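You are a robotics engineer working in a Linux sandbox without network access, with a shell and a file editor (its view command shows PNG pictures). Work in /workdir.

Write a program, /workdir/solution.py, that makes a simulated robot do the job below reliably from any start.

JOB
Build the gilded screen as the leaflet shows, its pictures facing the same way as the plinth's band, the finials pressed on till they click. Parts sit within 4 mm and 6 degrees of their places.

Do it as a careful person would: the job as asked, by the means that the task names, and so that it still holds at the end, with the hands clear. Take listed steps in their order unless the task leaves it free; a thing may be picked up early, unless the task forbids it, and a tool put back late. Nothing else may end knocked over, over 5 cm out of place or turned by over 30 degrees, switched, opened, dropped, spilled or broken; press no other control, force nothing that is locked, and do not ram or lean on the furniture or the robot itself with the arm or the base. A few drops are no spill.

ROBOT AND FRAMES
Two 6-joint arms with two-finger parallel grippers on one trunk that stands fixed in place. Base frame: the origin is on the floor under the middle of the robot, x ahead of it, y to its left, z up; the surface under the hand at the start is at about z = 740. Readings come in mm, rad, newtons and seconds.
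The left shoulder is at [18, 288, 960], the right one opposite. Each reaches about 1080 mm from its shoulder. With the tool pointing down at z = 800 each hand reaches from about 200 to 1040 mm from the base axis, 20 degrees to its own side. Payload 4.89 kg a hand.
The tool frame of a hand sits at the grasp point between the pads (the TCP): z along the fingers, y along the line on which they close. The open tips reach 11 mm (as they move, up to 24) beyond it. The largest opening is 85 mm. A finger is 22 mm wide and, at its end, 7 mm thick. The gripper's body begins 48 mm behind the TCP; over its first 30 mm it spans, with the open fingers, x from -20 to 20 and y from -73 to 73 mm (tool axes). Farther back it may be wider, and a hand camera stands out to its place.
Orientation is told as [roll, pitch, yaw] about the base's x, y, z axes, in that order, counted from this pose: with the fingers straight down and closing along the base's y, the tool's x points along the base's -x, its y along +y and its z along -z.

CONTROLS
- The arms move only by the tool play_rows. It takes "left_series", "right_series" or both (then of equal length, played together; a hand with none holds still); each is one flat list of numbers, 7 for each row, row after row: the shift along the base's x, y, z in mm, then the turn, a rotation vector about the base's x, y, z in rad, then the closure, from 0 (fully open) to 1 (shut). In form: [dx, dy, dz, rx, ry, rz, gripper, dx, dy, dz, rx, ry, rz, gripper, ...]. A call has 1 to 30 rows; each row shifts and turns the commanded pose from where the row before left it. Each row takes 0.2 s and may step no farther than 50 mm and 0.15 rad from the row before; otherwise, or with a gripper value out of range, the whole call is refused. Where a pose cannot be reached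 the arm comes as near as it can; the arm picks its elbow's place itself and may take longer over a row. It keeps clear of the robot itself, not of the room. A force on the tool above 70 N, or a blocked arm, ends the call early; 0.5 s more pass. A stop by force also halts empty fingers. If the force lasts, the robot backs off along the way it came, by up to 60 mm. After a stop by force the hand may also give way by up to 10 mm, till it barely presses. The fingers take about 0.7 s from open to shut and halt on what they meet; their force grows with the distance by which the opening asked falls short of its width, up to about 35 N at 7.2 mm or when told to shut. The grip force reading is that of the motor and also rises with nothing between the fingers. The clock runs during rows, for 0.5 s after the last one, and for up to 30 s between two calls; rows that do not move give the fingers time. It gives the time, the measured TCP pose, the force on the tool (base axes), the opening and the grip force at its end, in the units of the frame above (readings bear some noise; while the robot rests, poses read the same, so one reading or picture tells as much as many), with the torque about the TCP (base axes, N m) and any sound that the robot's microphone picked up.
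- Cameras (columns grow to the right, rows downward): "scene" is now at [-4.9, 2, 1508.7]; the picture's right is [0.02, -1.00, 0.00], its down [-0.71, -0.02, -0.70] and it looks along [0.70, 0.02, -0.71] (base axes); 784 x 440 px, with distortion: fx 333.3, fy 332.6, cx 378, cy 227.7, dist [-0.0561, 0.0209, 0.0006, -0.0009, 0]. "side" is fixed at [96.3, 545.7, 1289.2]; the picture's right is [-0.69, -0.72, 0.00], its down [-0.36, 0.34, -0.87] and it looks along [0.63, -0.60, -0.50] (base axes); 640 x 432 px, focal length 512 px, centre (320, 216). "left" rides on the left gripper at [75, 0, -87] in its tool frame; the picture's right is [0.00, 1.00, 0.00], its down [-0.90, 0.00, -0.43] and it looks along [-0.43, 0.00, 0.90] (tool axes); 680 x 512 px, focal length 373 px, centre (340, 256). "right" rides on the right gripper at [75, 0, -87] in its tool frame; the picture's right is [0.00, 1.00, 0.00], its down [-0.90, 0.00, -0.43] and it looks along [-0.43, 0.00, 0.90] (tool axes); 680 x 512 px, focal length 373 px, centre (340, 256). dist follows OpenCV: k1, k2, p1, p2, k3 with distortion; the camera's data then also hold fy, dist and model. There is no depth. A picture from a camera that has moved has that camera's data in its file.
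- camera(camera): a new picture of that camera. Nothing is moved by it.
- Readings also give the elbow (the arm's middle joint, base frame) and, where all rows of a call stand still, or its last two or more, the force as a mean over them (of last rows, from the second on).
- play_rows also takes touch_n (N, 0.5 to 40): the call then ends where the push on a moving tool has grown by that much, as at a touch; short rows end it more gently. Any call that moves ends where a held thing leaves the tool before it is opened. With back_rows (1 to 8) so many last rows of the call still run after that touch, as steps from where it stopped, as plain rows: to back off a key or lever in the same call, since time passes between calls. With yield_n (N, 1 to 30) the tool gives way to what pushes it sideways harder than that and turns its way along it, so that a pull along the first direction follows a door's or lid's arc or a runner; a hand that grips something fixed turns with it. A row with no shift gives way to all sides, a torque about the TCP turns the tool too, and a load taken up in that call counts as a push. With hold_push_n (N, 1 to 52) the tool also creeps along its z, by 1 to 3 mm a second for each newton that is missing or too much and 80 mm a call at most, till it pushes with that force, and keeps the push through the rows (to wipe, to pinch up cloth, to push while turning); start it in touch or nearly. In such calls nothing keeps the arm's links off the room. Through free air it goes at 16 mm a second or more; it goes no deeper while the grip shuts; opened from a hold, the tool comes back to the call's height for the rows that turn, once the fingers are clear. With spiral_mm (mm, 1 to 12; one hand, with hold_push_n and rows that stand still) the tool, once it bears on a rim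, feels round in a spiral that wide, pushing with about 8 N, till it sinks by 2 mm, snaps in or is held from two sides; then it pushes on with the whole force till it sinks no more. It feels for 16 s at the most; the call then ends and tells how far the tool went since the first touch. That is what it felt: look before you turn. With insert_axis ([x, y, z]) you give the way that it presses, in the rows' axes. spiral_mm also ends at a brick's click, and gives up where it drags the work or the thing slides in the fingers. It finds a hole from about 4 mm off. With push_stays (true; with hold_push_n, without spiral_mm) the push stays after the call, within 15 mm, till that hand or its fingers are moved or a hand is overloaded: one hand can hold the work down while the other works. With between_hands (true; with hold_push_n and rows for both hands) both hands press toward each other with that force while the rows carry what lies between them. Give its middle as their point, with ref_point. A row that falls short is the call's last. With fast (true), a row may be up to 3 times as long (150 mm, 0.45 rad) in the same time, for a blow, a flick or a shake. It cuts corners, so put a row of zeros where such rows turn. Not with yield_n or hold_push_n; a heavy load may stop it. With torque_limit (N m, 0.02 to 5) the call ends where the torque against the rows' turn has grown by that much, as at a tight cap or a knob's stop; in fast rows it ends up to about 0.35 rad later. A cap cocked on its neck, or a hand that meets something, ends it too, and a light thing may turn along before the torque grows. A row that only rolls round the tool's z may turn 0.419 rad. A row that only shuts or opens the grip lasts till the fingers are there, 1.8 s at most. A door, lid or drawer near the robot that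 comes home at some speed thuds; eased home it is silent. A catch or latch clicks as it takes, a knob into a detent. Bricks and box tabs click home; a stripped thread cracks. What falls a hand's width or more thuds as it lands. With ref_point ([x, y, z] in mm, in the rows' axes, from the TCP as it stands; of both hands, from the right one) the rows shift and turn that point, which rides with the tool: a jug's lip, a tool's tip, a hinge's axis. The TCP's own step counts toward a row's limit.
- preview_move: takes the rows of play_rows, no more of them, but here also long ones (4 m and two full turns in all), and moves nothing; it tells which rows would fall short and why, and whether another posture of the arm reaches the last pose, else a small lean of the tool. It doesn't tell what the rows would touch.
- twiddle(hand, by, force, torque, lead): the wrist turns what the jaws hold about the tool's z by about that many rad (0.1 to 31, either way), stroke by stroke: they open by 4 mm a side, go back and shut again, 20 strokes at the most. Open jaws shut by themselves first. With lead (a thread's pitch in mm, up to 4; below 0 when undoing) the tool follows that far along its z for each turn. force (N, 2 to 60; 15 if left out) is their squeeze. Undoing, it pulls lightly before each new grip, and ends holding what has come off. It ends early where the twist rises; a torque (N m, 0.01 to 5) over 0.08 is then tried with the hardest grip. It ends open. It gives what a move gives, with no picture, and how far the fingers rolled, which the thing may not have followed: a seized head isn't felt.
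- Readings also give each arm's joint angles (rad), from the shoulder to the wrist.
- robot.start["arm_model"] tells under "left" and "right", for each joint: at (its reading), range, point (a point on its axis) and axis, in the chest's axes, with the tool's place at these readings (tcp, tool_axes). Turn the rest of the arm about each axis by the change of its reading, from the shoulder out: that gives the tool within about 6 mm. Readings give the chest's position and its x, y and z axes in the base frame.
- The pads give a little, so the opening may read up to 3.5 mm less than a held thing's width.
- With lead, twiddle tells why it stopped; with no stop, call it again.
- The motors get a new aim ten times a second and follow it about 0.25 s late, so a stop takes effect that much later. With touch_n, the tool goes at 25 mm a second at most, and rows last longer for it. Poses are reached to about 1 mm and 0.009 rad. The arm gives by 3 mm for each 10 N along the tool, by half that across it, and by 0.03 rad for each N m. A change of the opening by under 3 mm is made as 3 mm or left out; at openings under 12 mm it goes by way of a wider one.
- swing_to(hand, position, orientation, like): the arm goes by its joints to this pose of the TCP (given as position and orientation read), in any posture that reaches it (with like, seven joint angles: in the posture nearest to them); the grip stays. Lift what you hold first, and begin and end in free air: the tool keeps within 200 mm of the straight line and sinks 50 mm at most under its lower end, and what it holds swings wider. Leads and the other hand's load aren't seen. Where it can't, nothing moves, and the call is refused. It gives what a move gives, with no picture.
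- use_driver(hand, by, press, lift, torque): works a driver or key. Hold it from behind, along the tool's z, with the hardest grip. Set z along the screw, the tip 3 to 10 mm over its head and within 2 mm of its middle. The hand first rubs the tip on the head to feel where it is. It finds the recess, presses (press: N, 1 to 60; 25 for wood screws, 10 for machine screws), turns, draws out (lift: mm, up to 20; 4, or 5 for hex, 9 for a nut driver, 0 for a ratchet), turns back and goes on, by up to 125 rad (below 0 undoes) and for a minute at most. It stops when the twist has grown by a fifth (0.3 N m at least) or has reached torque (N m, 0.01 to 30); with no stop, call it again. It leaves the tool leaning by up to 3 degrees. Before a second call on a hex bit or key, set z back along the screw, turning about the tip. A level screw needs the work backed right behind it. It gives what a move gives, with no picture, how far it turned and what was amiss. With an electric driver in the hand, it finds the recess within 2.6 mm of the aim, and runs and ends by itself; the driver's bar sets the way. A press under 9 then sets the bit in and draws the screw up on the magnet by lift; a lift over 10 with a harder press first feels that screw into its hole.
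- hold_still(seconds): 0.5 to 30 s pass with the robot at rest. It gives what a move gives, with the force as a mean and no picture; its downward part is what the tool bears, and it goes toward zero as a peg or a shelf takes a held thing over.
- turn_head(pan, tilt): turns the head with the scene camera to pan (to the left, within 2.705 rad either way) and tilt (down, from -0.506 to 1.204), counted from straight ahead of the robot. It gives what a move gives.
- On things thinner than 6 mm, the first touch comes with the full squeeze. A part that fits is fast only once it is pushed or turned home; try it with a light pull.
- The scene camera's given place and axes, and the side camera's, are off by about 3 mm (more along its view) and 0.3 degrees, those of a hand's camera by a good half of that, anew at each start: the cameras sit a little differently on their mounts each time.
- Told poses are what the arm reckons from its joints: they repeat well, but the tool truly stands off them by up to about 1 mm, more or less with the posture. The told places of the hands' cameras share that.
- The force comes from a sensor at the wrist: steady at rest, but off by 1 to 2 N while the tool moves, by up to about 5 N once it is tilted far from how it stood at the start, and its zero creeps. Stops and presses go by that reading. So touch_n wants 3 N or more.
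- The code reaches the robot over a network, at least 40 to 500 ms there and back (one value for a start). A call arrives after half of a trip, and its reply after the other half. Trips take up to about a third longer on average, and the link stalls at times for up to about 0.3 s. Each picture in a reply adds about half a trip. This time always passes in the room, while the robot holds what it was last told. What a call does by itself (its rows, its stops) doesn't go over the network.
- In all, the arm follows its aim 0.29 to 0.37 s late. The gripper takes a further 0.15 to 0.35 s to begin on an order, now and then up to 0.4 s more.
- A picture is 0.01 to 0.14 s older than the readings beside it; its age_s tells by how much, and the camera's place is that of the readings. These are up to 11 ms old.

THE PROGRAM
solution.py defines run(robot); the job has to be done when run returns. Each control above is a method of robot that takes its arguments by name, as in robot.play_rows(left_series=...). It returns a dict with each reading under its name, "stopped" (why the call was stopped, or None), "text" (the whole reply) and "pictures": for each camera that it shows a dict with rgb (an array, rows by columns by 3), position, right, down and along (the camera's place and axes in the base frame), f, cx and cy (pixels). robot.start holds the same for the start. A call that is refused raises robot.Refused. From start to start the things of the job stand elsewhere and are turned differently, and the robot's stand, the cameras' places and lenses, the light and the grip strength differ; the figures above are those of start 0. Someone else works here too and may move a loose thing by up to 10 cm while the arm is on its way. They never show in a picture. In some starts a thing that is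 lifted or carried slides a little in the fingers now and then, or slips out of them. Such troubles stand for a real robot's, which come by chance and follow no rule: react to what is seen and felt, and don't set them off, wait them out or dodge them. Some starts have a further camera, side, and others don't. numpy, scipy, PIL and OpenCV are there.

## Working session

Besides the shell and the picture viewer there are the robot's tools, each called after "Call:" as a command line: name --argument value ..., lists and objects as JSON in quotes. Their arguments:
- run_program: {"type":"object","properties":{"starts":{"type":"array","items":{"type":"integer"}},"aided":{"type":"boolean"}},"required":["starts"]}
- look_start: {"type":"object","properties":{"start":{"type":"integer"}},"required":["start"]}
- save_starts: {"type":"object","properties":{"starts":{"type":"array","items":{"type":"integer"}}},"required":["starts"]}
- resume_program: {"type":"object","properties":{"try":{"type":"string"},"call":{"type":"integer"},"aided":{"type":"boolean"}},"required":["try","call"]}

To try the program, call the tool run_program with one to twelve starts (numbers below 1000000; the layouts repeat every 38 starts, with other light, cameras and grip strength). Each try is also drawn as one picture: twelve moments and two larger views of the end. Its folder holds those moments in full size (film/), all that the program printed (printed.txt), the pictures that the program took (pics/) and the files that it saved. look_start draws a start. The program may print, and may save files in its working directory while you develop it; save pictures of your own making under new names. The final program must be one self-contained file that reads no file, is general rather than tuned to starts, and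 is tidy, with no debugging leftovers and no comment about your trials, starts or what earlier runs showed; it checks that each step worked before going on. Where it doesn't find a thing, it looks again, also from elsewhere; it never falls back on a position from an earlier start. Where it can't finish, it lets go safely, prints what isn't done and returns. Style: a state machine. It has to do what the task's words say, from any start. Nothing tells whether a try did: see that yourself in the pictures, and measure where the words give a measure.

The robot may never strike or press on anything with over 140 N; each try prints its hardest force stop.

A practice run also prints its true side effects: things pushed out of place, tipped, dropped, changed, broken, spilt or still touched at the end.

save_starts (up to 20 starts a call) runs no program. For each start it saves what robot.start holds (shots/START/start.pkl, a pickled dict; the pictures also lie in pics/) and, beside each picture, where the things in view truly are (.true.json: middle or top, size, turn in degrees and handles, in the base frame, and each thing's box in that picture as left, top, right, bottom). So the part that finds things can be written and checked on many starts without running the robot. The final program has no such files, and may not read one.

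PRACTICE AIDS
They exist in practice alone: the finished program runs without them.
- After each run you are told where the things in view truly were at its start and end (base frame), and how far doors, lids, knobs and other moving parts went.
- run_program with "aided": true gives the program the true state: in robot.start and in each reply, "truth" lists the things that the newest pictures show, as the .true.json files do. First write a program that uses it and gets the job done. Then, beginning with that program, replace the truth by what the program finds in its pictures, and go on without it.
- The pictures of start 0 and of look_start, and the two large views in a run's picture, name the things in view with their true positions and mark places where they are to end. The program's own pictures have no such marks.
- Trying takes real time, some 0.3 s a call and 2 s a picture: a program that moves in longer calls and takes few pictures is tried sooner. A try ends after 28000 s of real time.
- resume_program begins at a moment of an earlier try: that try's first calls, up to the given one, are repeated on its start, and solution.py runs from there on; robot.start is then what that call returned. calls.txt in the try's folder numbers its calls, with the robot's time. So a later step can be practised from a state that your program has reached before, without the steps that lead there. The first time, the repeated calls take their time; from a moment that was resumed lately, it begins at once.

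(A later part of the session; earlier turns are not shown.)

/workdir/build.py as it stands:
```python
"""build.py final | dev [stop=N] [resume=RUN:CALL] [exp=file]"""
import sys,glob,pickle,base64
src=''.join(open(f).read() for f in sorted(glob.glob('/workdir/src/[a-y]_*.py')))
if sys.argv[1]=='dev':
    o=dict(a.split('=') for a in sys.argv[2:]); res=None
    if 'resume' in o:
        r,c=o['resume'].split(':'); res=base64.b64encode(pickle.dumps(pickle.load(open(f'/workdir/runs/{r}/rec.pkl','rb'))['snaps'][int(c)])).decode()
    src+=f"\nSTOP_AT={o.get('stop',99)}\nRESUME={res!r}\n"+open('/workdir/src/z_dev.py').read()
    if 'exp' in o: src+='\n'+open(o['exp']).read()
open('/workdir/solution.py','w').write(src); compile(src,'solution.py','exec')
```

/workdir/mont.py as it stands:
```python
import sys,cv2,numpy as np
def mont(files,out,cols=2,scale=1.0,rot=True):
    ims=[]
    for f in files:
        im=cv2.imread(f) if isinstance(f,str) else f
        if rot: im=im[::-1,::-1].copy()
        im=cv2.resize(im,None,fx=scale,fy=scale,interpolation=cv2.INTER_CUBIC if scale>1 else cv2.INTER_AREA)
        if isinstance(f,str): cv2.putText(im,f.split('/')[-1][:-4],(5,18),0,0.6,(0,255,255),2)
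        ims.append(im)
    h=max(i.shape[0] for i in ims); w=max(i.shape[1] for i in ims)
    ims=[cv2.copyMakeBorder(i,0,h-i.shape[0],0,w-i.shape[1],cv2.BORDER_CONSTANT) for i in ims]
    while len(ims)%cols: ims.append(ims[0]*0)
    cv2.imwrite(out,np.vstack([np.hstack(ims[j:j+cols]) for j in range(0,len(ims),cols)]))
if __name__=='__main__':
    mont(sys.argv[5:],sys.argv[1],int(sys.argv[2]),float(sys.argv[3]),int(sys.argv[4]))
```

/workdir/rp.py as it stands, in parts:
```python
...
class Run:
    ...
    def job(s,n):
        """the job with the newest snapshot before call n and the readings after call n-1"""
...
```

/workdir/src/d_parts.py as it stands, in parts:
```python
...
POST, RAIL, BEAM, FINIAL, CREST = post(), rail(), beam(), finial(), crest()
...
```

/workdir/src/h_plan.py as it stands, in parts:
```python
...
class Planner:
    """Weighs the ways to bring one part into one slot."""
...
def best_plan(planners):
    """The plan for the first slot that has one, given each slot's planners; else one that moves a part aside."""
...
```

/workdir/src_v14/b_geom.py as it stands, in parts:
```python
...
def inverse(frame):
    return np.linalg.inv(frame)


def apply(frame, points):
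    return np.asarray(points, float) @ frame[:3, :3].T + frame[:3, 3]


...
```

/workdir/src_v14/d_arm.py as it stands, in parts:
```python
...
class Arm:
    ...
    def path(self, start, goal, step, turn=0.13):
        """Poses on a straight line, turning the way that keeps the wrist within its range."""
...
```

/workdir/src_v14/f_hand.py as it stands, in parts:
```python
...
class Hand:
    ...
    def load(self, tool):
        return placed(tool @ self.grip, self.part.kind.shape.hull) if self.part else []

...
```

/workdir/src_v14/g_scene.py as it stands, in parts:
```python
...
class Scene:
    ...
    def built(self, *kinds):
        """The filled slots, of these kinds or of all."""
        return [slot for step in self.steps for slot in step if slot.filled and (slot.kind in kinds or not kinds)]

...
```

View /workdir/runs/040_start251/film.png

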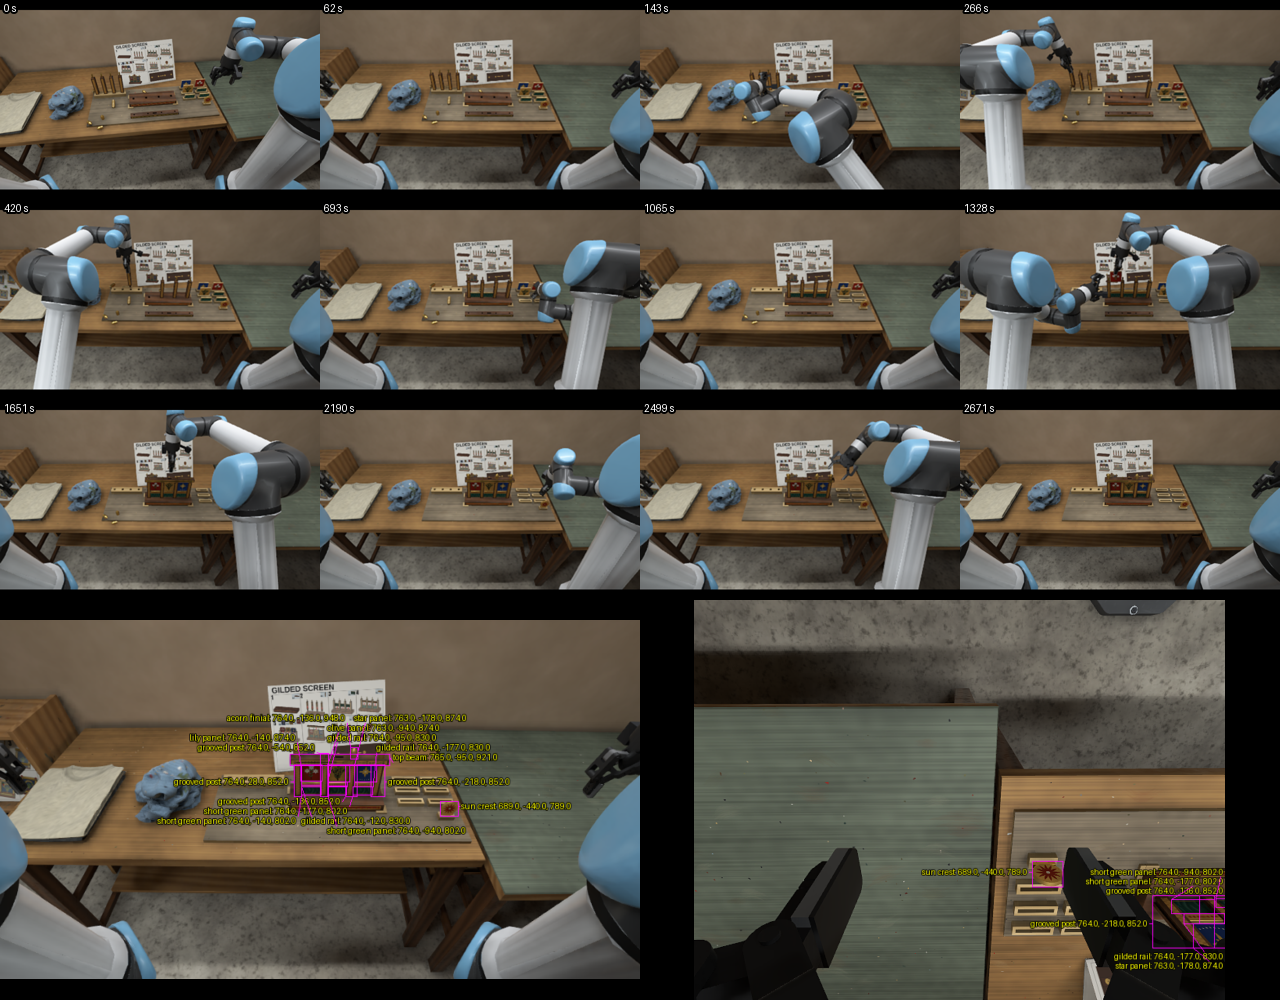

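```bash
cd /workdir; ls /tmp/sv_*.pkl; cat sv.py; cat > t103.py <<'E'
from rp import *
best={}
for d in sorted(glob.glob('runs/*')):
    if os.path.exists(d+'/rec.pkl') and int(d[5:8])>=19:
        try: R=pickle.load(open(d+'/rec.pkl','rb'))
        except Exception as e: continue
        if R.get('resume') or not R['snaps']: continue
        best[int(d.split('start')[1])%38]=d[5:]
print(best)
for L in sorted(best):
    r=Run(best[L]); n=min(r.R['snaps']); j=r.job(n+1); sc=j.scene
    out=[f"{p.kind.name[:3]}{apply(inverse(sc.jig),p.centre).round().astype(int).tolist()}" for p in sc.parts if p.kind in (FINIAL,RAIL,BEAM)]
    print(L,best[L],sc.jig[:3,3].round(),*out)
E
OMP_NUM_THREADS=1 python t103.py
```

```text
/tmp/sv_a.pkl
/tmp/sv_c.pkl
"""sv.py TAG runs...: take stock on the first survey of final-build runs"""
from fo import *
out={}
for run in sys.argv[2:]:
    F=Fin(run); sc=F.scene(); t=time.time()
    sc.take_stock([F.view(n) for n in F.first],sc.ground(),thorough=False)
    out[run]=[(p.kind.name,p.pose,p.quality) for p in sc.parts]
    print(run,'missing',{k.name:sc.missing(k) for k in KINDS if sc.missing(k)},[(apply(inverse(sc.jig),p.centre).round().astype(int).tolist(),round(float(angle_between(p.pose[:3,2],Z)),2),round(float(p.quality),2)) for p in sc.parts if p.kind is FINIAL],round(time.time()-t),flush=True)
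pickle.dump(out,open(f'/tmp/sv_{sys.argv[1]}.pkl','wb'))
{28: '027_start180', 29: '027_start181', 30: '027_start182', 31: '033_start183', 32: '033_start184', 33: '040_start261', 34: '033_start186', 35: '033_start187', 0: '033_start190', 3: '033_start193', 4: '033_start194', 13: '022_start127', 7: '040_start273', 36: '033_start188', 37: '033_start189', 5: '029_start195', 6: '033_start196', 9: '029_start199', 10: '029_start200', 24: '040_start252', 1: '040_start267', 2: '033_start192', 8: '029_start198', 11: '029_start163', 12: '023_start164', 14: '023_start166', 15: '023_start167', 16: '023_start168', 17: '023_start169', 18: '027_start170', 19: '027_start171', 20: '040_start248', 21: '040_start249', 22: '040_start250', 23: '040_start251', 25: '027_start177', 26: '027_start178', 27: '027_start179'}
0 033_start190 [714. -46. 783.] bea[-146, -118, -20] rai[-56, 205, -24] rai[14, 208, -22] rai[-55, 284, -21] fin[-157, 379, -20] fin[-194, 65, -30] fin[-125, 248, -21] fin[85, 134, -19]
1 040_start267 [713. -45. 782.] bea[-128, -34, -23] rai[-10, 414, -24] rai[-68, 276, -22] rai[167, 361, -31] fin[-124, 379, -19] fin[-156, 285, -20] fin[-194, 234, -31] fin[-123, 206, -19]
2 033_start192 [764.  55. 782.] bea[-160, -65, -20] rai[-88, 173, -22] rai[-54, 251, -23] rai[-13, 410, -34] fin[-128, 351, -20] fin[-193, 245, -32] fin[-125, 128, -20] fin[-71, 106, -21]
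3 033_start193 [713. -95. 781.] bea[-127, -2, -20] rai[141, 252, -24] rai[-91, 267, -19] rai[177, 336, -31] fin[-164, 307, -19] fin[-136, 267, -17] fin[-187, 223, -32] fin[-81, 46, -17]
4 033_start194 [715.   5. 782.] bea[-187, -48, -22] rai[-64, 304, -21] rai[155, 300, -33] rai[-18, 377, -21] fin[-137, 176, -19] fin[-115, -67, -18] fin[-125, 310, -17] fin[85, 109, -18]
5 029_start195 [614.   6. 783.] bea[-167, -24, -20] rai[-14, 227, -22] rai[128, 411, -24] rai[-92, 336, -23] fin[-136, 186, -21] fin[-132, 253, -20] fin[-84, 115, -21] fin[-208, 389, -32]
6 033_start196 [664. -45. 781.] bea[-189, 99, -32] rai[-81, 340, -21] rai[4, 260, -23] rai[163, 376, -26] fin[-149, 308, -19] fin[-131, 349, -18] fin[-122, 232, -20] fin[-162, -113, -19]
7 040_start273 [714. -45. 783.] bea[-142, -91, -21] rai[-10, 220, -23] rai[164, 368, -30] rai[-96, 222, -25] fin[-131, 420, -34] fin[-188, 132, -31] fin[79, 115, -19] fin[-124, 254, -17]
8 029_start198 [615. 104. 783.] bea[-103, -102, -21] rai[-35, 235, -23] rai[176, 295, -34] rai[126, 397, -23] fin[-166, 243, -21] fin[-136, 288, -21] fin[102, 59, -21] fin[-163, 434, -33]
9 029_start199 [564. 104. 782.] bea[-135, 26, -20] rai[118, 277, -22] rai[-61, 297, -22] rai[-64, 227, -23] fin[-157, 430, -32] fin[-186, 206, -34] fin[-161, 284, -20] fin[94, -41, -21]
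10 029_start200 [764.   5. 781.] bea[-128, 1, -21] rai[-4, 218, -22] rai[-10, 365, -23] rai[149, 349, -33] fin[-133, 317, -19] fin[-208, 199, -30] fin[-87, 139, -20] fin[86, 130, -22]
11 029_start163 [615. -44. 782.] bea[-163, -17, -21] rai[20, 374, -21] rai[-40, 191, -24] rai[143, 389, -32] fin[-200, 261, -32] fin[-131, 425, -32] fin[-119, 334, -19] fin[-192, 166, -33]
12 023_start164 [614. 105. 782.] bea[-126, 0, -20] rai[170, 353, -34] rai[-102, 322, -22] rai[13, 217, -21] fin[-166, 223, -20] fin[-147, 398, -20] fin[-120, 203, -20] fin[-207, -113, -32]
13 022_start127 [563.   5. 783.] bea[-185, -160, -24] rai[-71, 262, -24] rai[-20, 359, -24] rai[65, 425, -32] fin[-164, 369, -22] fin[-211, 192, -33] fin[-157, 94, -19] fin[-116, 92, -20]
14 023_start166 [563. -44. 783.] bea[-159, 20, -21] rai[143, 352, -24] rai[-48, 247, -21] rai[165, 262, -34] fin[-148, 214, -21] fin[-153, 273, -21] fin[-179, 441, -33] fin[-184, 366, -35]
15 023_start167 [714.   6. 782.] bea[-127, 1, -22] rai[-72, 273, -23] rai[131, 370, -22] rai[-47, 189, -22] fin[-84, 30, -21] fin[-77, -84, -20] fin[-153, 370, -21] fin[-160, 321, -21]
16 023_start168 [714. -95. 782.] bea[-127, 2, -22] rai[-29, 261, -24] rai[179, 332, -34] rai[-80, 430, -35] fin[-203, 228, -31] fin[-130, 320, -21] fin[-77, 68, -24] fin[-215, 356, -32]
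17 023_start169 [764.   5. 782.] bea[-141, 22, -19] rai[142, 340, -23] rai[-18, 268, -22] rai[-63, 376, -22] fin[-148, 270, -21] fin[-210, 203, -32] fin[-184, 414, -29] fin[112, 103, -20]
18 027_start170 [614.   5. 783.] bea[-106, 23, -24] rai[13, 397, -24] rai[-18, 240, -23] rai[112, 424, -34] fin[-148, 353, -21] fin[83, 36, -21] fin[-201, 166, -32] fin[103, 123, -22]
19 027_start171 [715.  55. 781.] bea[-128, 2, -20] rai[-53, 221, -21] rai[44, 431, -32] rai[178, 340, -32] fin[-152, 366, -20] fin[-201, -66, -34] fin[-168, 227, -19] fin[-125, 311, -15]
20 040_start248 [664.   4. 783.] bea[-186, -98, -25] rai[-89, 386, -25] rai[-71, 200, -22] rai[155, 311, -35] fin[-183, 380, -30] fin[-188, 326, -34] fin[-209, 190, -33] fin[-165, 153, -20]
21 040_start249 [664.  55. 783.] bea[-127, 0, -20] rai[-44, 304, -22] rai[166, 367, -33] rai[-65, 218, -23] fin[-119, 390, -21] fin[-87, 96, -20] fin[-133, 310, -21] fin[-199, 83, -33]
22 040_start250 [763. -45. 781.] bea[-128, 0, -21] rai[1, 208, -20] rai[175, 340, -34] rai[-15, 384, -21] fin[-197, 27, -31] fin[-128, 281, -20] fin[-205, 159, -32] fin[-187, 178, -31]
23 040_start251 [765. -95. 782.] bea[-128, 0, -21] rai[123, 283, -22] rai[146, 393, -27] rai[-15, 253, -23] fin[-154, 383, -22] fin[-186, 319, -34] fin[79, 47, -20] fin[-125, 310, -18]
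24 040_start252 [716. -46. 781.] bea[-128, 0, -20] rai[30, 423, -33] rai[-77, 246, -23] rai[-9, 216, -22] fin[-85, 66, -20] fin[-218, 197, -28] fin[-155, 365, -20] fin[106, 117, -22]
25 027_start177 [664.   5. 783.] bea[-127, 0, -21] rai[130, 266, -23] rai[89, 428, -37] rai[-82, 223, -25] fin[-162, 359, -21] fin[-126, 334, -21] fin[-87, 115, -21] fin[-193, 309, -29]
26 027_start178 [765. -96. 783.] bea[-128, 0, -20] rai[123, 314, -25] rai[-31, 213, -22] rai[11, 295, -22] fin[-137, 337, -21] fin[-161, 258, -22] fin[-135, 198, -21] fin[-162, 469, -33]
27 027_start179 [615. -44. 782.] bea[-128, 0, -21] rai[12, 390, -22] rai[169, 364, -33] rai[-89, 157, -23] fin[-82, -31, -20] fin[-186, -8, -31] fin[-157, 192, -21] fin[-190, 286, -31]
28 027_start180 [614.  55. 783.] bea[-145, -45, -19] rai[153, 316, -33] rai[-89, 406, -24] rai[-78, 274, -23] fin[-201, 161, -33] fin[-137, 316, -22] fin[-197, 317, -34] fin[110, 104, -21]
29 027_start181 [714. -46. 781.] bea[-166, 100, -19] rai[126, 316, -24] rai[18, 425, -33] rai[-59, 254, -19] fin[-118, 294, -20] fin[-167, 351, -20] fin[-124, 385, -20] fin[-201, 274, -31]
30 027_start182 [664.  54. 783.] bea[-142, -88, -21] rai[-37, 258, -25] rai[-101, 224, -24] rai[-72, 378, -24] fin[-195, 374, -35] fin[-144, 298, -21] fin[-103, 107, -22] fin[85, -25, -20]
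31 033_start183 [614.  56. 781.] bea[-138, -70, -21] rai[-40, 380, -23] rai[-59, 270, -22] rai[-82, 143, -21] fin[-190, 272, -31] fin[-122, 394, -19] fin[-190, 185, -31] fin[-128, 322, -19]
32 033_start184 [664. -45. 782.] bea[-138, -167, -21] rai[-50, 397, -22] rai[179, 315, -34] rai[14, 211, -23] fin[-83, 127, -20] fin[89, 83, -20] fin[-165, 230, -19] fin[-156, 384, -20]
33 040_start261 [665.   5. 782.] bea[-155, -62, -21] rai[-57, 192, -21] rai[-76, 338, -22] rai[166, 291, -36] fin[-160, 412, -34] fin[-201, 376, -34] fin[-201, 282, -30] fin[-133, 213, -20]
34 033_start186 [763.   5. 782.] bea[-135, -137, -20] rai[-41, 246, -22] rai[-44, 425, -33] rai[84, 414, -27] fin[-176, 416, -33] fin[-111, 61, -21] fin[-127, 365, -20] fin[-188, 189, -34]
35 033_start187 [613. -94. 781.] bea[-154, -267, -21] rai[3, 211, -22] rai[118, 416, -32] rai[-106, 198, -21] fin[-165, 235, -19] fin[-74, 72, -23] fin[-191, 4, -36] fin[-209, 44, -33]
36 033_start188 [563. -95. 782.] bea[-127, 69, -21] rai[170, 321, -34] rai[-73, 266, -22] rai[156, 395, -33] fin[-201, 131, -32] fin[-209, 294, -33] fin[89, 99, -20] fin[-137, 388, -21]
37 033_start189 [664.  55. 781.] bea[-127, -4, -23] rai[-63, 427, -35] rai[166, 298, -32] rai[-101, 313, -23] fin[-151, 183, -21] fin[-166, 241, -22] fin[-194, 132, -32] fin[82, 108, -21]
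```

```bash
cd /workdir; cat src/f_hand.py; cat src/z_dev.py
```

```text
# ------------------------------------------------------------------ moving a hand

# The clearance kept by each box of a hand: palm, fingers, wrist with camera, arm.
MARGINS = np.array([4] + [0.8, 2, 3, 3] * 2 + [4] * 3 + [15] * 5)
# How far a hand stands back before it takes a part, how far once it is clear, and how much it opens to let go.
STANDOFF, CLEAR, RELEASE = 35.0, 70.0, 9.0
# How far from the tool's axis a camera has its target, clear of the fingers.
AIM = 0.25
SIGHTS = np.array([heading(turn) * np.cos(dip) - Z * np.sin(dip)
                   for dip in (0.3, 0.55, 0.75, 0.98, 1.2, 1.45) for turn in np.arange(24) * np.pi / 12])
# The room that is left under a carried part, which may slide down between the pads.
SLIDE = 20.0
# How near the two grippers may come to each other.
HAND_GAP = 5.0
# The motors' aim moves in whole mm and in turns of this size.
TURN_STEP = np.radians(0.5)


class Trouble(Exception):
    """A step did not go as planned; the job looks again and makes a new plan."""


def back(tool, distance):
    return tool @ pose(-distance * Z)


def raised(frame, height):
    return shifted(frame, height * Z)


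def apart(first, second):
    """How far two poses are from each other, with a turn counted as a way."""
    return norm(first[:3, 3] - second[:3, 3]) + 100 * norm(turn_between(first, second))


def on_grid(start, goal):
    """The pose nearest to a goal that whole steps of the motors' aim lead to."""
    turn = np.round(turn_between(start, goal) / TURN_STEP) * TURN_STEP
    return pose(start[:3, 3] + np.round(goal[:3, 3] - start[:3, 3]), pose(turn=turn)[:3, :3] @ start[:3, :3])


class Link:
    """Calls the robot's controls and keeps its newest readings."""

    def __init__(self, robot):
        self.robot = robot
        self.readings = dict(robot.start)
        self.heard, self.popped = [], False

    def call(self, control, **arguments):
        try:
            reply = getattr(self.robot, control)(**arguments)
        except self.robot.Refused as refusal:
            raise Trouble(f'{control} was refused: {refusal}') from refusal
        self.readings.update(reply)
        self.heard.append(str(reply.get('heard')))
        self.popped |= 'pop' in self.heard[-1]
        return reply

    def clicked(self):
        return any('snap' in sound or 'click' in sound for sound in self.heard)


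class Hand:
    """One arm with its gripper, its camera and the part that it holds."""

    def __init__(self, side, link):
        self.side, self.link = side, link
        start = link.readings
        self.arm = Arm(np.add(start['arm_model'][side]['point'][0], start['chest position']))
        self.home = facing((440, np.sign(self.arm.base[1]) * 590, 1100), -Z, Y)
        self.parked = self.boxes(self.home, WIDEST)
        self.asked = WIDEST
        self.tried = []
        self.correction, self.neutral = np.eye(4), NEUTRAL
        self.part, self.grip, self.bite = None, None, 0
        self.by_touch = False
        self.other = None

    def reading(self, name):
        return np.array(self.link.readings[f'{self.side}_{name}'], float)

    @property
    def tool(self):
        turn = Rotation.from_euler('xyz', self.reading('orientation')).as_matrix()
        return pose(self.reading('position'), turn * (-1, 1, -1))

    @property
    def opening(self):
        return float(np.clip(self.reading('width'), 0, WIDEST))

    def boxes(self, tool, opening):
        return gripper_boxes(tool, opening) + self.arm.boxes(tool)

    def load(self, tool):
        return placed(tool @ self.grip, self.part.kind.shape.hull) if self.part else []

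    def body(self):
        """Boxes round the arm and its load as they stand."""
        return self.boxes(self.tool, self.opening) + self.load(self.tool)

    def room(self, tool, opening, obstacles):
        """About how many mm the hand has to spare at a pose; below 0 where it can't stand.

        The other arm's home is always kept free.
        """
        spare = self.arm.spare(tool)
        if spare < 0:
            return spare
        return min(spare / 2, (gaps(self.boxes(tool, opening), obstacles + self.other.parked) - MARGINS).min())

    def stretch(self, tool):
        """The cost of a pose near the end of the arm's reach; it has to be reached from above, too."""
        spare = self.arm.spare(raised(tool, 30))
        return 1.5 * max(1 - spare / 30, 0) if spare >= 0 else np.inf

    def wariness(self, tool):
        """The cost of a grasp for being like those that this hand has tried in vain."""
        return sum(2.5 * np.exp(-apart(tool, tried) / 60) for tried in self.tried)

    def least_room(self, tools, opening, obstacles):
        least = np.inf
        for tool in tools:
            least = min(least, self.room(tool, opening, obstacles))
            if least < 0:
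                break
        return least

    def calibrate(self):
        """Finds how the camera sits off its told place, from the open finger pads in its picture."""
        view, pads, tool = View(self.picture()), pad_marks(self.opening), self.tool
        right, down, along = view.told[:3, :3].T
        found = scan(pads, [tool], lattice((right, 6, 0.5), (down, 6, 0.5), (along, 9, 1)), [view], 0.27)[0][1]
        rough = pose(view.told[:3, :3].T @ (tool[:3, 3] - found[:3, 3]))
        change, _ = adjust([(view, pads, (), lambda x: inverse(view.told @ rough @ nudge(x)) @ tool)],
                           [3, 3, 3, 0.002, 0.002, 0.002], (3, 3, 2, 2, 1.5, 1.5))
        self.correction = rough @ nudge(change)

    def picture(self):
        return self.link.call('camera', camera=self.side)['pictures'][self.side]

    def look(self):
        blockers = self.other.boxes(self.other.tool, self.other.opening)
        return View(self.picture(), self.correction, placed(self.tool, finger_boxes(self.opening)),
                    blockers, self.neutral)

    def play(self, poses, **options):
        """Moves through poses, one to a row, and comes to rest; returns the last reply."""
        poses = [self.tool] + poses + (poses[-1:] or [self.tool])
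        rows = [[*(b[:3, 3] - a[:3, 3]), *turn_between(a, b), 1 - self.asked / WIDEST]
                for a, b in zip(poses, poses[1:])]
        for batch in np.array_split(rows, 1 + (len(rows) - 1) // 30):
            reply = self.link.call('play_rows', **{f'{self.side}_series': batch.ravel().tolist()}, **options)
            if self.part and (self.opening < self.bite - 4.5 or 'left the tool' in str(reply['stopped'])):
                name, self.part = self.part.kind.name, None
                raise Trouble(f'the {name} slipped out of the {self.side} hand')
            if reply['stopped']:
                break
        return reply

    def move(self, *goals, step=40.0, **options):
        """Goes straight from goal to goal through free air."""
        for goal in goals:
            reply = self.play(self.arm.path(self.tool, on_grid(self.tool, goal), step), **options)
            if reply['stopped'] or apart(self.tool, goal) > 15:
                self.by_touch = True
                self.give_up(goal, reply)
                raise Trouble(f'the {self.side} hand fell short of its goal')

    def give_up(self, goal, reply):
        """Returns how many mm a move fell short; the motors are kept from pushing on toward its goal."""
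        short = self.tool[:3, 3] - goal[:3, 3]
        if norm(short) > 3 and not reply['stopped']:
            self.play(self.arm.path(self.tool, shifted(self.tool, short), 10))
        return norm(short)

    def aim(self, goal):
        """Brings the sole of the held part to where a goal has it, leaning a little if that helps."""
        sole = apply(self.grip, self.part.kind.sole)

        def offsets(tool):
            return apply(goal, sole) - apply(tool, sole)

        def miss(tool):
            return np.linalg.norm(offsets(tool) * (1, 1, 0.2), axis=1).max() + 15 * norm(turn_between(tool, goal))

        for _ in range(3):
            leans = lattice((X, TURN_STEP, TURN_STEP), (Y, TURN_STEP, TURN_STEP))
            turned = [pose(turn=lean) @ on_grid(self.tool, goal) for lean in leans]
            best = min((on_grid(self.tool, shifted(tool, offsets(tool).mean(0))) for tool in turned), key=miss)
            if miss(self.tool) < miss(best) + 0.3:
                break
            self.move(best, step=4, touch_n=8)

    def feel(self, goal, force, step=4.0):
        """Goes toward a pose till the push has grown by force; returns how many mm are left."""
        way = self.arm.path(self.tool, on_grid(self.tool, goal), step, 0.04)
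        return self.give_up(goal, self.play(way, touch_n=force))

    def open_to(self, opening):
        self.asked = float(np.clip(opening, 0, WIDEST))
        self.play([self.tool])

    def seize(self, part, grasp):
        """Moves in on a part by touch and shuts the fingers on it."""
        tool = part.pose @ grasp.tool
        self.move(back(tool, STANDOFF), step=8)
        if self.feel(tool, 5, step=3) > 2.5:
            raise Trouble(f'the fingers met something beside the {part.kind.name}')
        self.open_to(0)
        if abs(self.opening - grasp.width) > 3.5:
            raise Trouble(f'the fingers closed to {self.opening:.0f} mm instead of {grasp.width:.0f} mm')
        self.part, self.grip, self.bite = part, inverse(grasp.tool), self.opening

    def regrip(self, held):
        """Notes the pose at which the held part is seen; how a finial is rolled doesn't matter."""
        if self.part.kind is FINIAL:
            held = facing(held[:3, 3], held[:3, 2], (self.tool @ self.grip)[:3, 1])
        self.grip = inverse(self.tool) @ held
        return held

    def let_go(self, width=None, lift=2.0):
        """Opens a little wider than the part is, rises, and draws back by touch as far as the arm allows."""
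        self.part = None
        self.open_to((width or self.opening) + RELEASE)
        way = (back(raised(self.tool, lift), far) for far in np.linspace(0, CLEAR, 15))
        way = list(itertools.takewhile(lambda tool: self.arm.spare(tool) > -10, way))
        if self.play(way[:1] + way, touch_n=8)['stopped']:
            raise Trouble(f'the {self.side} hand caught on something as it drew back')

    def goes(self, goal, obstacles, roomy=False):
        """Goes to a pose round the obstacles and the other arm; tells whether there was a way.

        A narrow way, if one is allowed, is gone slowly and by touch; so is any way after a mishap.
        """
        if apart(self.tool, goal) < 1:
            return True
        if self.room(goal, self.opening, self.other.body()) < 0:
            return False
        router = Router(self, goal, obstacles + self.other.body())
        chain = router.plain(0.1)
        if chain and not self.by_touch:
            self.move(*chain)
        elif chain or not roomy:
            chain = chain or router.plain(0.02) or router.winding(0.02) or router.plain(0) or router.winding(0)
            self.move(*chain or [], step=15, touch_n=12)
        return bool(chain)

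    def spread(self, opening, obstacles):
        """Sets the empty fingers to an opening, at the nearest place where they have room for that."""
        if abs(opening - self.asked) < 1:
            return
        widths, others = np.linspace(self.opening, opening, 4), obstacles + self.other.body()
        places = (self.tool, back(self.tool, 50), raised(self.tool, 80), raised(self.tool, 160))
        self.travel(next((place for place in places if all(self.room(place, width, others) > 2 for width in widths)),
                         self.home), obstacles)
        self.open_to(opening)

    def travel(self, goal, obstacles, opening=None):
        """Goes to a pose round the obstacles, with an opening; the other arm makes way where it has to."""
        if opening is not None:
            self.spread(opening, obstacles)
        if not self.goes(goal, obstacles):
            if self.other.part or apart(self.other.tool, self.other.home) < 20:
                raise Trouble(f'no free way for the {self.side} hand')
            if not (self.other.goes(self.other.home, obstacles) and self.goes(goal, obstacles)):
                raise Trouble(f'the other arm bars the way of the {self.side} hand')

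    def viewpoints(self, target, distance, obstacles, cost, like):
        """Free poses that show a target from different sides, as (cost, pose), the best first.

        cost(eye) rates a place of the camera; the wrist is turned much as in the pose like.
        """
        eyes = target - distance * SIGHTS
        prices, waiting, given = [cost(eye) for eye in eyes], [], []
        for index in np.argsort(prices):
            waiting.sort(key=lambda entry: entry[0])
            while waiting and waiting[0][0] <= prices[index]:
                total, tool = waiting.pop(0)
                if (all(apart(tool, other) > 100 for other in given)
                        and all(self.room(tool, opening, obstacles) > 12 for opening in (WIDEST, 40))):
                    given.append(tool)
                    yield total, tool
            level = facing(eyes[index], SIGHTS[index], np.cross(Z, SIGHTS[index]))
            for roll in np.arange(8) * np.pi / 4:
                tool = level @ spin(Z, roll) @ spin(Y, AIM) @ pose(-CAMERA)
                waiting.append((prices[index] + 0.1 * abs(self.arm.twist(tool) - self.arm.twist(like)), tool))

    def visit(self, viewpoints, obstacles):
        """Goes with open fingers to the first of some viewpoints that it can get to; tells whether it did."""
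        self.spread(WIDEST, obstacles)
        return any(self.goes(tool, obstacles, roomy=True) for _, tool in itertools.islice(viewpoints, 4))


class Router:
    """Finds a chain of straight moves that takes a hand to a goal.

    The way keeps 10 mm clear; near an end that has less, the clearance grows by widening for each mm.
    """

    def __init__(self, hand, goal, obstacles):
        self.hand, self.obstacles, self.known = hand, obstacles, {}
        self.start, self.goal, self.opening = hand.tool, goal, hand.opening
        self.ends = [(tool, min(self.room(tool), 2) - 1) for tool in (self.start, goal)]

    def room(self, tool):
        room = self.hand.room(tool, self.opening, self.obstacles)
        load = self.hand.load(tool) + self.hand.load(raised(tool, -SLIDE))
        return min(room, gaps(load, self.obstacles).min()) if load else room

    def is_free(self, first, second, widening):
        key = first.tobytes(), second.tobytes(), widening
            self.known[key] = all(
                self.room(tool) >= min([10] + [least + widening * apart(tool, end) for end, least in self.ends])
                for tool in self.hand.arm.path(first, second, 15, 0.07))

    def escapes(self, tool, widening):
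        """Short chains that lead from a pose toward free air."""
        homeward = unit((self.hand.arm.base - tool[:3, 3]) * (1, 1, 0))
        chains = [[tool]]
        for way in (Z, -tool[:3, 2], unit(Z + homeward), unit(Z - X)):
            steps = (shifted(tool, far * way) for far in (40, 90, 150, 220))
            chains += [[tool, step] for step in
                       itertools.takewhile(lambda step: self.is_free(tool, step, widening), steps)]
        return chains

    def plain(self, widening):
        """The shortest free chain by way of escapes and a place in mid-air, or None."""
        halfway = self.hand.arm.path(self.start, self.goal, 20)
        halfway = halfway[len(halfway) // 2]
        middles = [[], [self.hand.home]] + [[pose((x, halfway[1, 3], z), halfway[:3, :3])]
                                            for x, z in ((480, 1000), (480, 1120), (620, 1080))]
        chains = [out + middle + into[::-1] for out, middle, into in itertools.product(
            self.escapes(self.start, widening), middles, self.escapes(self.goal, widening))]
        chains.sort(key=lambda chain: sum(30 + apart(a, b) for a, b in zip(chain, chain[1:])))
        return next((chain[1:] for chain in chains
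                     if all(self.is_free(a, b, widening) for a, b in zip(chain, chain[1:]))), None)

    def winding(self, widening):
        """A free chain found by growing random branches from both ends till they meet, or None."""
        chance, trees = np.random.default_rng(0), ([[self.start]], [[self.goal]])
        for turn in range(600):
            own, other = trees[turn % 2], trees[1 - turn % 2]
            chain = max((own[index] for index in chance.integers(len(own), size=3)), key=lambda chain: chain[-1][2, 3])
            size = chance.uniform(0.2, 1)
            step = shifted(chain[-1], size * chance.normal((0, 0, 40), 30)) @ pose(turn=size * chance.normal(0, 0.2, 3))
            if self.is_free(chain[-1], step, widening):
                own.append(chain + [step])
                nearest = min(other, key=lambda rival: apart(rival[-1], step))
                if self.is_free(step, nearest[-1], widening):
                    return (own[-1] + nearest[::-1] if turn % 2 == 0 else nearest + own[-1][::-1])[1:]
        return None


# ---- development layer: log, snapshots, recorder
import pickle, time, base64, traceback, sys
LOG = []
def log(*a): LOG.append(' '.join(str(np.round(x, 1 if np.ndim(x) else 2).tolist()).replace(', ', ' ') if isinstance(x, (np.ndarray, float, np.floating)) else str(x) for x in a))
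def rel(a, b):
    d = inverse(a) @ b
    return np.r_[d[:3, 3], np.degrees(Rotation.from_matrix(d[:3, :3]).as_rotvec())]
class Recorder:
    def __init__(self, robot):
        self.robot, self.start, self.Refused, self.replies, self.n, self.now = robot, robot.start, robot.Refused, [], 0, 0
    def __getattr__(self, name):
        def call(**kw):
            self.n += 1
            try: r = getattr(self.robot, name)(**kw)
            except self.Refused as e:
                self.replies.append(('refused', str(e))); log('   #%d REFUSED' % self.n, name, e); raise
            rec = dict(r)
            if rec.get('pictures'): rec['pictures'] = {k: {a: b for a, b in p.items() if a != 'rgb'} for k, p in rec['pictures'].items()}
            self.replies.append((name, rec)); self.now = r.get('time_s', self.now)
            if name == 'play_rows':
                side = 'left' if 'left_series' in kw else 'right'; rows = np.reshape(kw[side + '_series'], (-1, 7))
                extra = {k: v for k, v in kw.items() if 'series' not in k}
                log('   #%d' % self.n, side[0], len(rows), 'rows', rows[:, :3].sum(0), extra or '', '->', np.array(r[side + '_position']), 'F', np.array(r[side + '_wrist_force']), 'w', r[side + '_width'], (r['stopped'] or '').replace('the force on the tool changed by as much as was asked', 'touch').split('; the commanded pose')[0],
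                    {k: r[k] for k in r if 'sound' in k or 'heard' in k} or '')
            else: log('   #%d' % self.n, name, kw)
            return r
        return call
KN = {k.name: k for k in KINDS}
def snapshot(job):
    s = job.scene
    return dict(jig=s.jig, holders=s.holders, leaflet=s.leaflet, parts=[(p.kind.name, p.pose, p.holder, p.quality) for p in s.parts],
                filled=[[x.filled for x in st] for st in s.steps], hands=[(h.correction, h.neutral, h.asked) for h in job.hands], surveys=job.surveys,
                model=job.link.readings['arm_model'], readings={k: v for k, v in job.link.readings.items() if k not in ('pictures', 'truth')})
def restore(job, d):
    s = job.scene = Scene(d['jig']); s.holders, s.leaflet = d['holders'], d['leaflet']
    s.parts = [Part(KN[n], *a) for n, *a in d['parts']]
    for st, f in zip(s.steps, d['filled']):
        for x, y in zip(st, f):
            x.filled = y
            if y: job.finished[x] = Plan(0, Part(x.kind, s.jig @ x.seat), x, [Leg(job.hands[0], x.kind.grasps[0], 40)], UPRIGHT, 0)
    for h in job.hands: h.grip = np.eye(4)
    for h, (c, n, a) in zip(job.hands, d['hands']): h.correction, h.neutral, h.asked = c, n, a
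    job.surveys = d['surveys']
def traced(cls, name, after):
    f = getattr(cls, name)
    def g(self, *a, **k):
        before = copy.copy(a[0].pose) if name == 'follow' else None
        t = time.process_time(); r = f(self, *a, **k); after(self, a, r, before, time.process_time() - t); return r
    setattr(cls, name, g)
traced(Scene, 'follow', lambda s, a, r, b, t: log('  follow', a[0].kind.name, r, 'q', a[0].quality, rel(b, a[0].pose)))
traced(Scene, 'measure', lambda s, a, r, b, t: log('  measure', len(a[0]), 'q', r[2], 'off', min((rel(r[1] @ w, r[0]) * np.r_[np.diag(w)[:3], np.diag(w)[:3]].round() for w in (a[1].kind.twins if a[1].kind is not FINIAL else [UPRIGHT])), key=lambda d: np.abs(d[3:]).sum()) if a[1].kind is not FINIAL else np.r_[r[0][:3, 3] - r[1][:3, 3], np.degrees(r[0][:2, 2])], 'moved', rel(a[2], r[0]), 'anchor', rel(s.jig @ a[1].seat, r[1])[:2], 'jig', rel(np.eye(4), s.jig)[[0, 1, 2, 5]], '%.0fs' % t))
_lo = lock_on
def lock_on(v, b):
    c = v.camera; r = _lo(v, b)
    if not r or norm((v.camera - c)[:3, 3]) > 3.5: log('  lock', r, (v.camera - c)[:3, 3])
    return r
traced(Scene, 'search', lambda s, a, r, b, t: log('  search', a[0].name, a[1][0].fallen if a[1] else '', [(apply(inverse(s.jig), p.centre).round().tolist(), round(float(p.quality), 2)) for p in s.parts if p.kind is a[0]], '%.0fs' % t))
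_bp = best_polish
def best_polish(*a):
    r = _bp(*a)
    if not a[3]: log('  inhand q', r[1], rel(a[1], r[0]))
    return r
_ps = paint_share
def paint_share(*a, **k):
    r = _ps(*a, **k)
    if sys._getframe(1).f_code.co_name in ('height_over_seat', 'follow'): log('  paint', float(r))
    return r
_fp = find_plinth
def find_plinth(v):
    r = _fp(v); log('  plinth', r[1], r[0][:3, 3] if r[0] is not None else ''); return r
class Stop(Exception): pass
def run(robot):
    rec = Recorder(robot); snaps = {}; t0 = time.time()
    if RESUME:
        d = pickle.loads(base64.b64decode(RESUME)); rec.start = dict(d['readings'], **robot.start)
    job = Job(rec); said = []
    if RESUME: restore(job, d)
    if 'before' in globals(): before(job)
    def wrap(state):
        f = getattr(job, state.name.lower())
        def g():
            log(state.name, 'call', rec.n, 't', rec.now, 'real', round(time.time() - t0))
            if state is State.CHOOSE:
                snaps[rec.n] = copy.deepcopy(snapshot(job))
                if len(job.scene.built()) >= STOP_AT: raise Stop
            try: r = f()
            except Trouble as e:
                log('  TROUBLE', e); said.append(state.name[:3] + ':' + (job.plan.slot.kind.name[:4] if job.plan else '')); raise
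            if state in (State.CHOOSE, State.REPLAN) and job.plan and r in (State.APPROACH, State.CARRY, State.HAND_OVER):
                p = job.plan; log('  plan', p.slot.kind.name, p.slot.seat[1, 3], 'cost', p.cost, 'sink', p.sink, 'from', apply(inverse(job.scene.jig), p.part.centre), [(l.hand.side, l.grasp.width, l.opening, l.grasp.tool[:3, 3].round(1).tolist(), l.grasp.tool[:3, 2].round(2).tolist()) for l in p.legs])
            return r
        setattr(job, state.name.lower(), g)
    for state in State:
        if state is not State.DONE: wrap(state)
    global print
    say = print; print = lambda *a: log('  PRINT', *a)
    try:
        job.run(State.CHOOSE if RESUME else State.PREPARE)
    except Stop:
        if 'experiment' in globals():
            try: experiment(job)
            except Exception: log(traceback.format_exc()); said.append('EXC')
    except Exception:
        log(traceback.format_exc()); said.append('EXC')
    print = say
    open('log.txt', 'w').write('\n'.join(LOG) + '\n'); pickle.dump(dict(snaps=snaps, replies=rec.replies, start={k: v for k, v in rec.start.items()}, resume=RESUME), open('rec.pkl', 'wb'))
    say('built', len(job.scene.built()) if job.scene else 0, 'calls', rec.n, 't', round(rec.now), 'real', round(time.time() - t0), 'cpu', round(time.process_time()), 'MB', __import__('resource').getrusage(0).ru_maxrss // 1024, *said[:12])
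```

```bash
cd /workdir; cp -r src src_v15; python build.py dev >/dev/null; cat > t104.py <<'E'
from rp import *
import sys,time
best={28: '027_start180', 30: '027_start182', 32: '033_start184', 0: '033_start190', 4: '033_start194', 7: '040_start273', 36: '033_start188', 37: '033_start189', 9: '029_start199', 10: '029_start200', 24: '040_start252', 8: '029_start198', 17: '023_start169', 18: '027_start170', 23: '040_start251'}
for L in sorted(best)[int(sys.argv[1])::2]:
    r=Run(best[L]); n=min(r.R['snaps']); j=r.job(n+1); sc=j.scene
    back_=[p for p in sc.parts if p.kind is FINIAL and apply(inverse(sc.jig),p.centre)[0]>50]
    def code(p,sq):
        t=time.time(); pl=best_plan([[Planner(j.hands,sc,p,sc.steps[5][-1],sq)]])
        return 'X' if not pl else ('a' if pl.twin is None else 'd')+f'{pl.cost:.1f}'
    first=[code(p,0) for p in back_]
    for st in sc.steps[:5]:
        for s in st: s.filled=True
    sc.parts=[p for p in sc.parts if not sc.built(p.kind)]
    for p,f in zip(back_,first):
        t=time.time()
        print(L,sc.jig[:3,3].round(),apply(inverse(sc.jig),p.centre).round(),(inverse(sc.jig)@p.pose)[:3,2].round(2),'bare',f,'built',[code(p,sq) for sq in (-6,-3,0,3)],round(time.time()-t),flush=True)
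E
export OMP_NUM_THREADS=1; (timeout 560 python t104.py 0 > /tmp/a0.txt 2>&1 &); timeout 560 python t104.py 1 > /tmp/a1.txt 2>&1; sleep 5; cat /tmp/a0.txt /tmp/a1.txt; cat dv.py | head -30
```

```text
0 [714. -46. 783.] [ 85. 134. -19.] [ 0.45 -0.89  0.09] bare d5.2 built ['X', 'X', 'd4.6', 'd3.0'] 13
7 [714. -45. 783.] [ 79. 115. -19.] [0.74 0.67 0.09] bare d5.0 built ['X', 'X', 'd5.9', 'd3.2'] 16
9 [564. 104. 782.] [ 94. -41. -21.] [0.98 0.2  0.09] bare d3.8 built ['X', 'X', 'd5.7', 'd3.7'] 20
17 [764.   5. 782.] [112. 103. -20.] [0.53 0.84 0.09] bare d3.6 built ['X', 'X', 'd3.6', 'd3.0'] 13
23 [765. -95. 782.] [ 79.  47. -20.] [0.79 0.61 0.09] bare d3.7 built ['X', 'X', 'X', 'a1.8'] 22
28 [614.  55. 783.] [110. 104. -21.] [ 0.88 -0.47  0.09] bare d4.5 built ['X', 'X', 'd7.1', 'd4.0'] 18
32 [664. -45. 782.] [ 89.  83. -20.] [ 0.19 -0.98  0.09] bare d3.7 built ['X', 'X', 'd3.9', 'd2.8'] 20
37 [664.  55. 781.] [ 82. 108. -21.] [0.39 0.87 0.3 ] bare d3.9 built ['X', 'd6.5', 'd3.6', 'd2.8'] 21
4 [715.   5. 782.] [ 85. 109. -18.] [0.25 0.96 0.09] bare d4.4 built ['X', 'X', 'd4.5', 'd3.4'] 16
8 [615. 104. 783.] [102.  59. -21.] [-0.76  0.64  0.09] bare d3.4 built ['X', 'X', 'd4.2', 'd3.4'] 24
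10 [764.   5. 781.] [ 86. 130. -22.] [-0.09 -0.99  0.09] bare d6.4 built ['X', 'X', 'd6.1', 'd3.7'] 17
18 [614.   5. 783.] [ 83.  36. -21.] [ 0.74 -0.67  0.09] bare d3.4 built ['X', 'X', 'd3.9', 'd3.1'] 20
18 [614.   5. 783.] [103. 123. -22.] [0.94 0.32 0.09] bare d6.1 built ['X', 'X', 'd3.7', 'd2.8'] 18
24 [716. -46. 781.] [106. 117. -22.] [-0.72  0.69  0.09] bare d3.6 built ['X', 'X', 'd3.6', 'd3.0'] 23
30 [664.  54. 783.] [ 85. -25. -20.] [ 0.98 -0.18  0.09] bare d3.4 built ['X', 'X', 'X', 'd8.5'] 22
36 [563. -95. 782.] [ 89.  99. -20.] [-0.99 -0.13  0.09] bare d3.7 built ['X', 'X', 'd4.1', 'd3.5'] 28
"""dev helpers: load the sources, draw overlays"""
import pickle,glob,json,os,sys,time
for f in sorted(glob.glob('/workdir/src/[a-y]_*.py')): exec(compile(open(f).read(),f,'exec'))
from mont import mont
_vi=View.__init__
def _v(s,p,*a,**k): _vi(s,p,*a,**k); s.rgb=p['rgb']
View.__init__=_v
def pic(path):
    if path.endswith('.pkl'):
        r=pickle.load(open(path,'rb')); return r['pictures'][list(r['pictures'])[0]]
    p=json.load(open(path[:-4]+'.json')); p['rgb']=cv2.imread(path)[:,:,::-1].copy(); return p
def overlay(view,items,s=3,crop=True,gamma=0.7,pad=25,blockers=()):
    im=(np.power(view.rgb[:,:,::-1]/255.,gamma)*255).astype(np.uint8)
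    im=cv2.resize(im,None,fx=s,fy=s,interpolation=cv2.INTER_CUBIC); allp=[]
    for sh,fr in items:
        pts,n=view.outline(sh,fr,blockers); px=view.project(apply(fr,pts)); allp.append(px)
        for u in px: cv2.circle(im,(int((u[0]*s-.5)*16),int((u[1]*s-.5)*16)),14,(255,255,0),-1,cv2.LINE_AA,4)
    allp=np.vstack(allp)
    if crop and len(allp):
        a=np.maximum(allp.min(0)-pad,0)*s; b=(allp.max(0)+pad)*s
        im=im[int(a[1]):int(b[1]),int(a[0]):int(b[0])]
    return im
import dev
def rp(v): return dict(position=v.eye,right=v.camera[:3,0],down=v.camera[:3,1],along=v.camera[:3,2],f=v.focal[0],cx=340,cy=256,rgb=v.rgb)
def toolpose(r,side): return pose(r[side+'_position'],Rotation.from_euler('xyz',r[side+'_orientation']).as_matrix()@np.diag([-1.,1,-1]))
def rct(v,F,o,u,w,ru,rv,s,gamma=0.6,grid=10): return dev.rect(rp(v),apply(F,o),F[:3,:3]@u,F[:3,:3]@w,ru,rv,s,gamma,grid)
```

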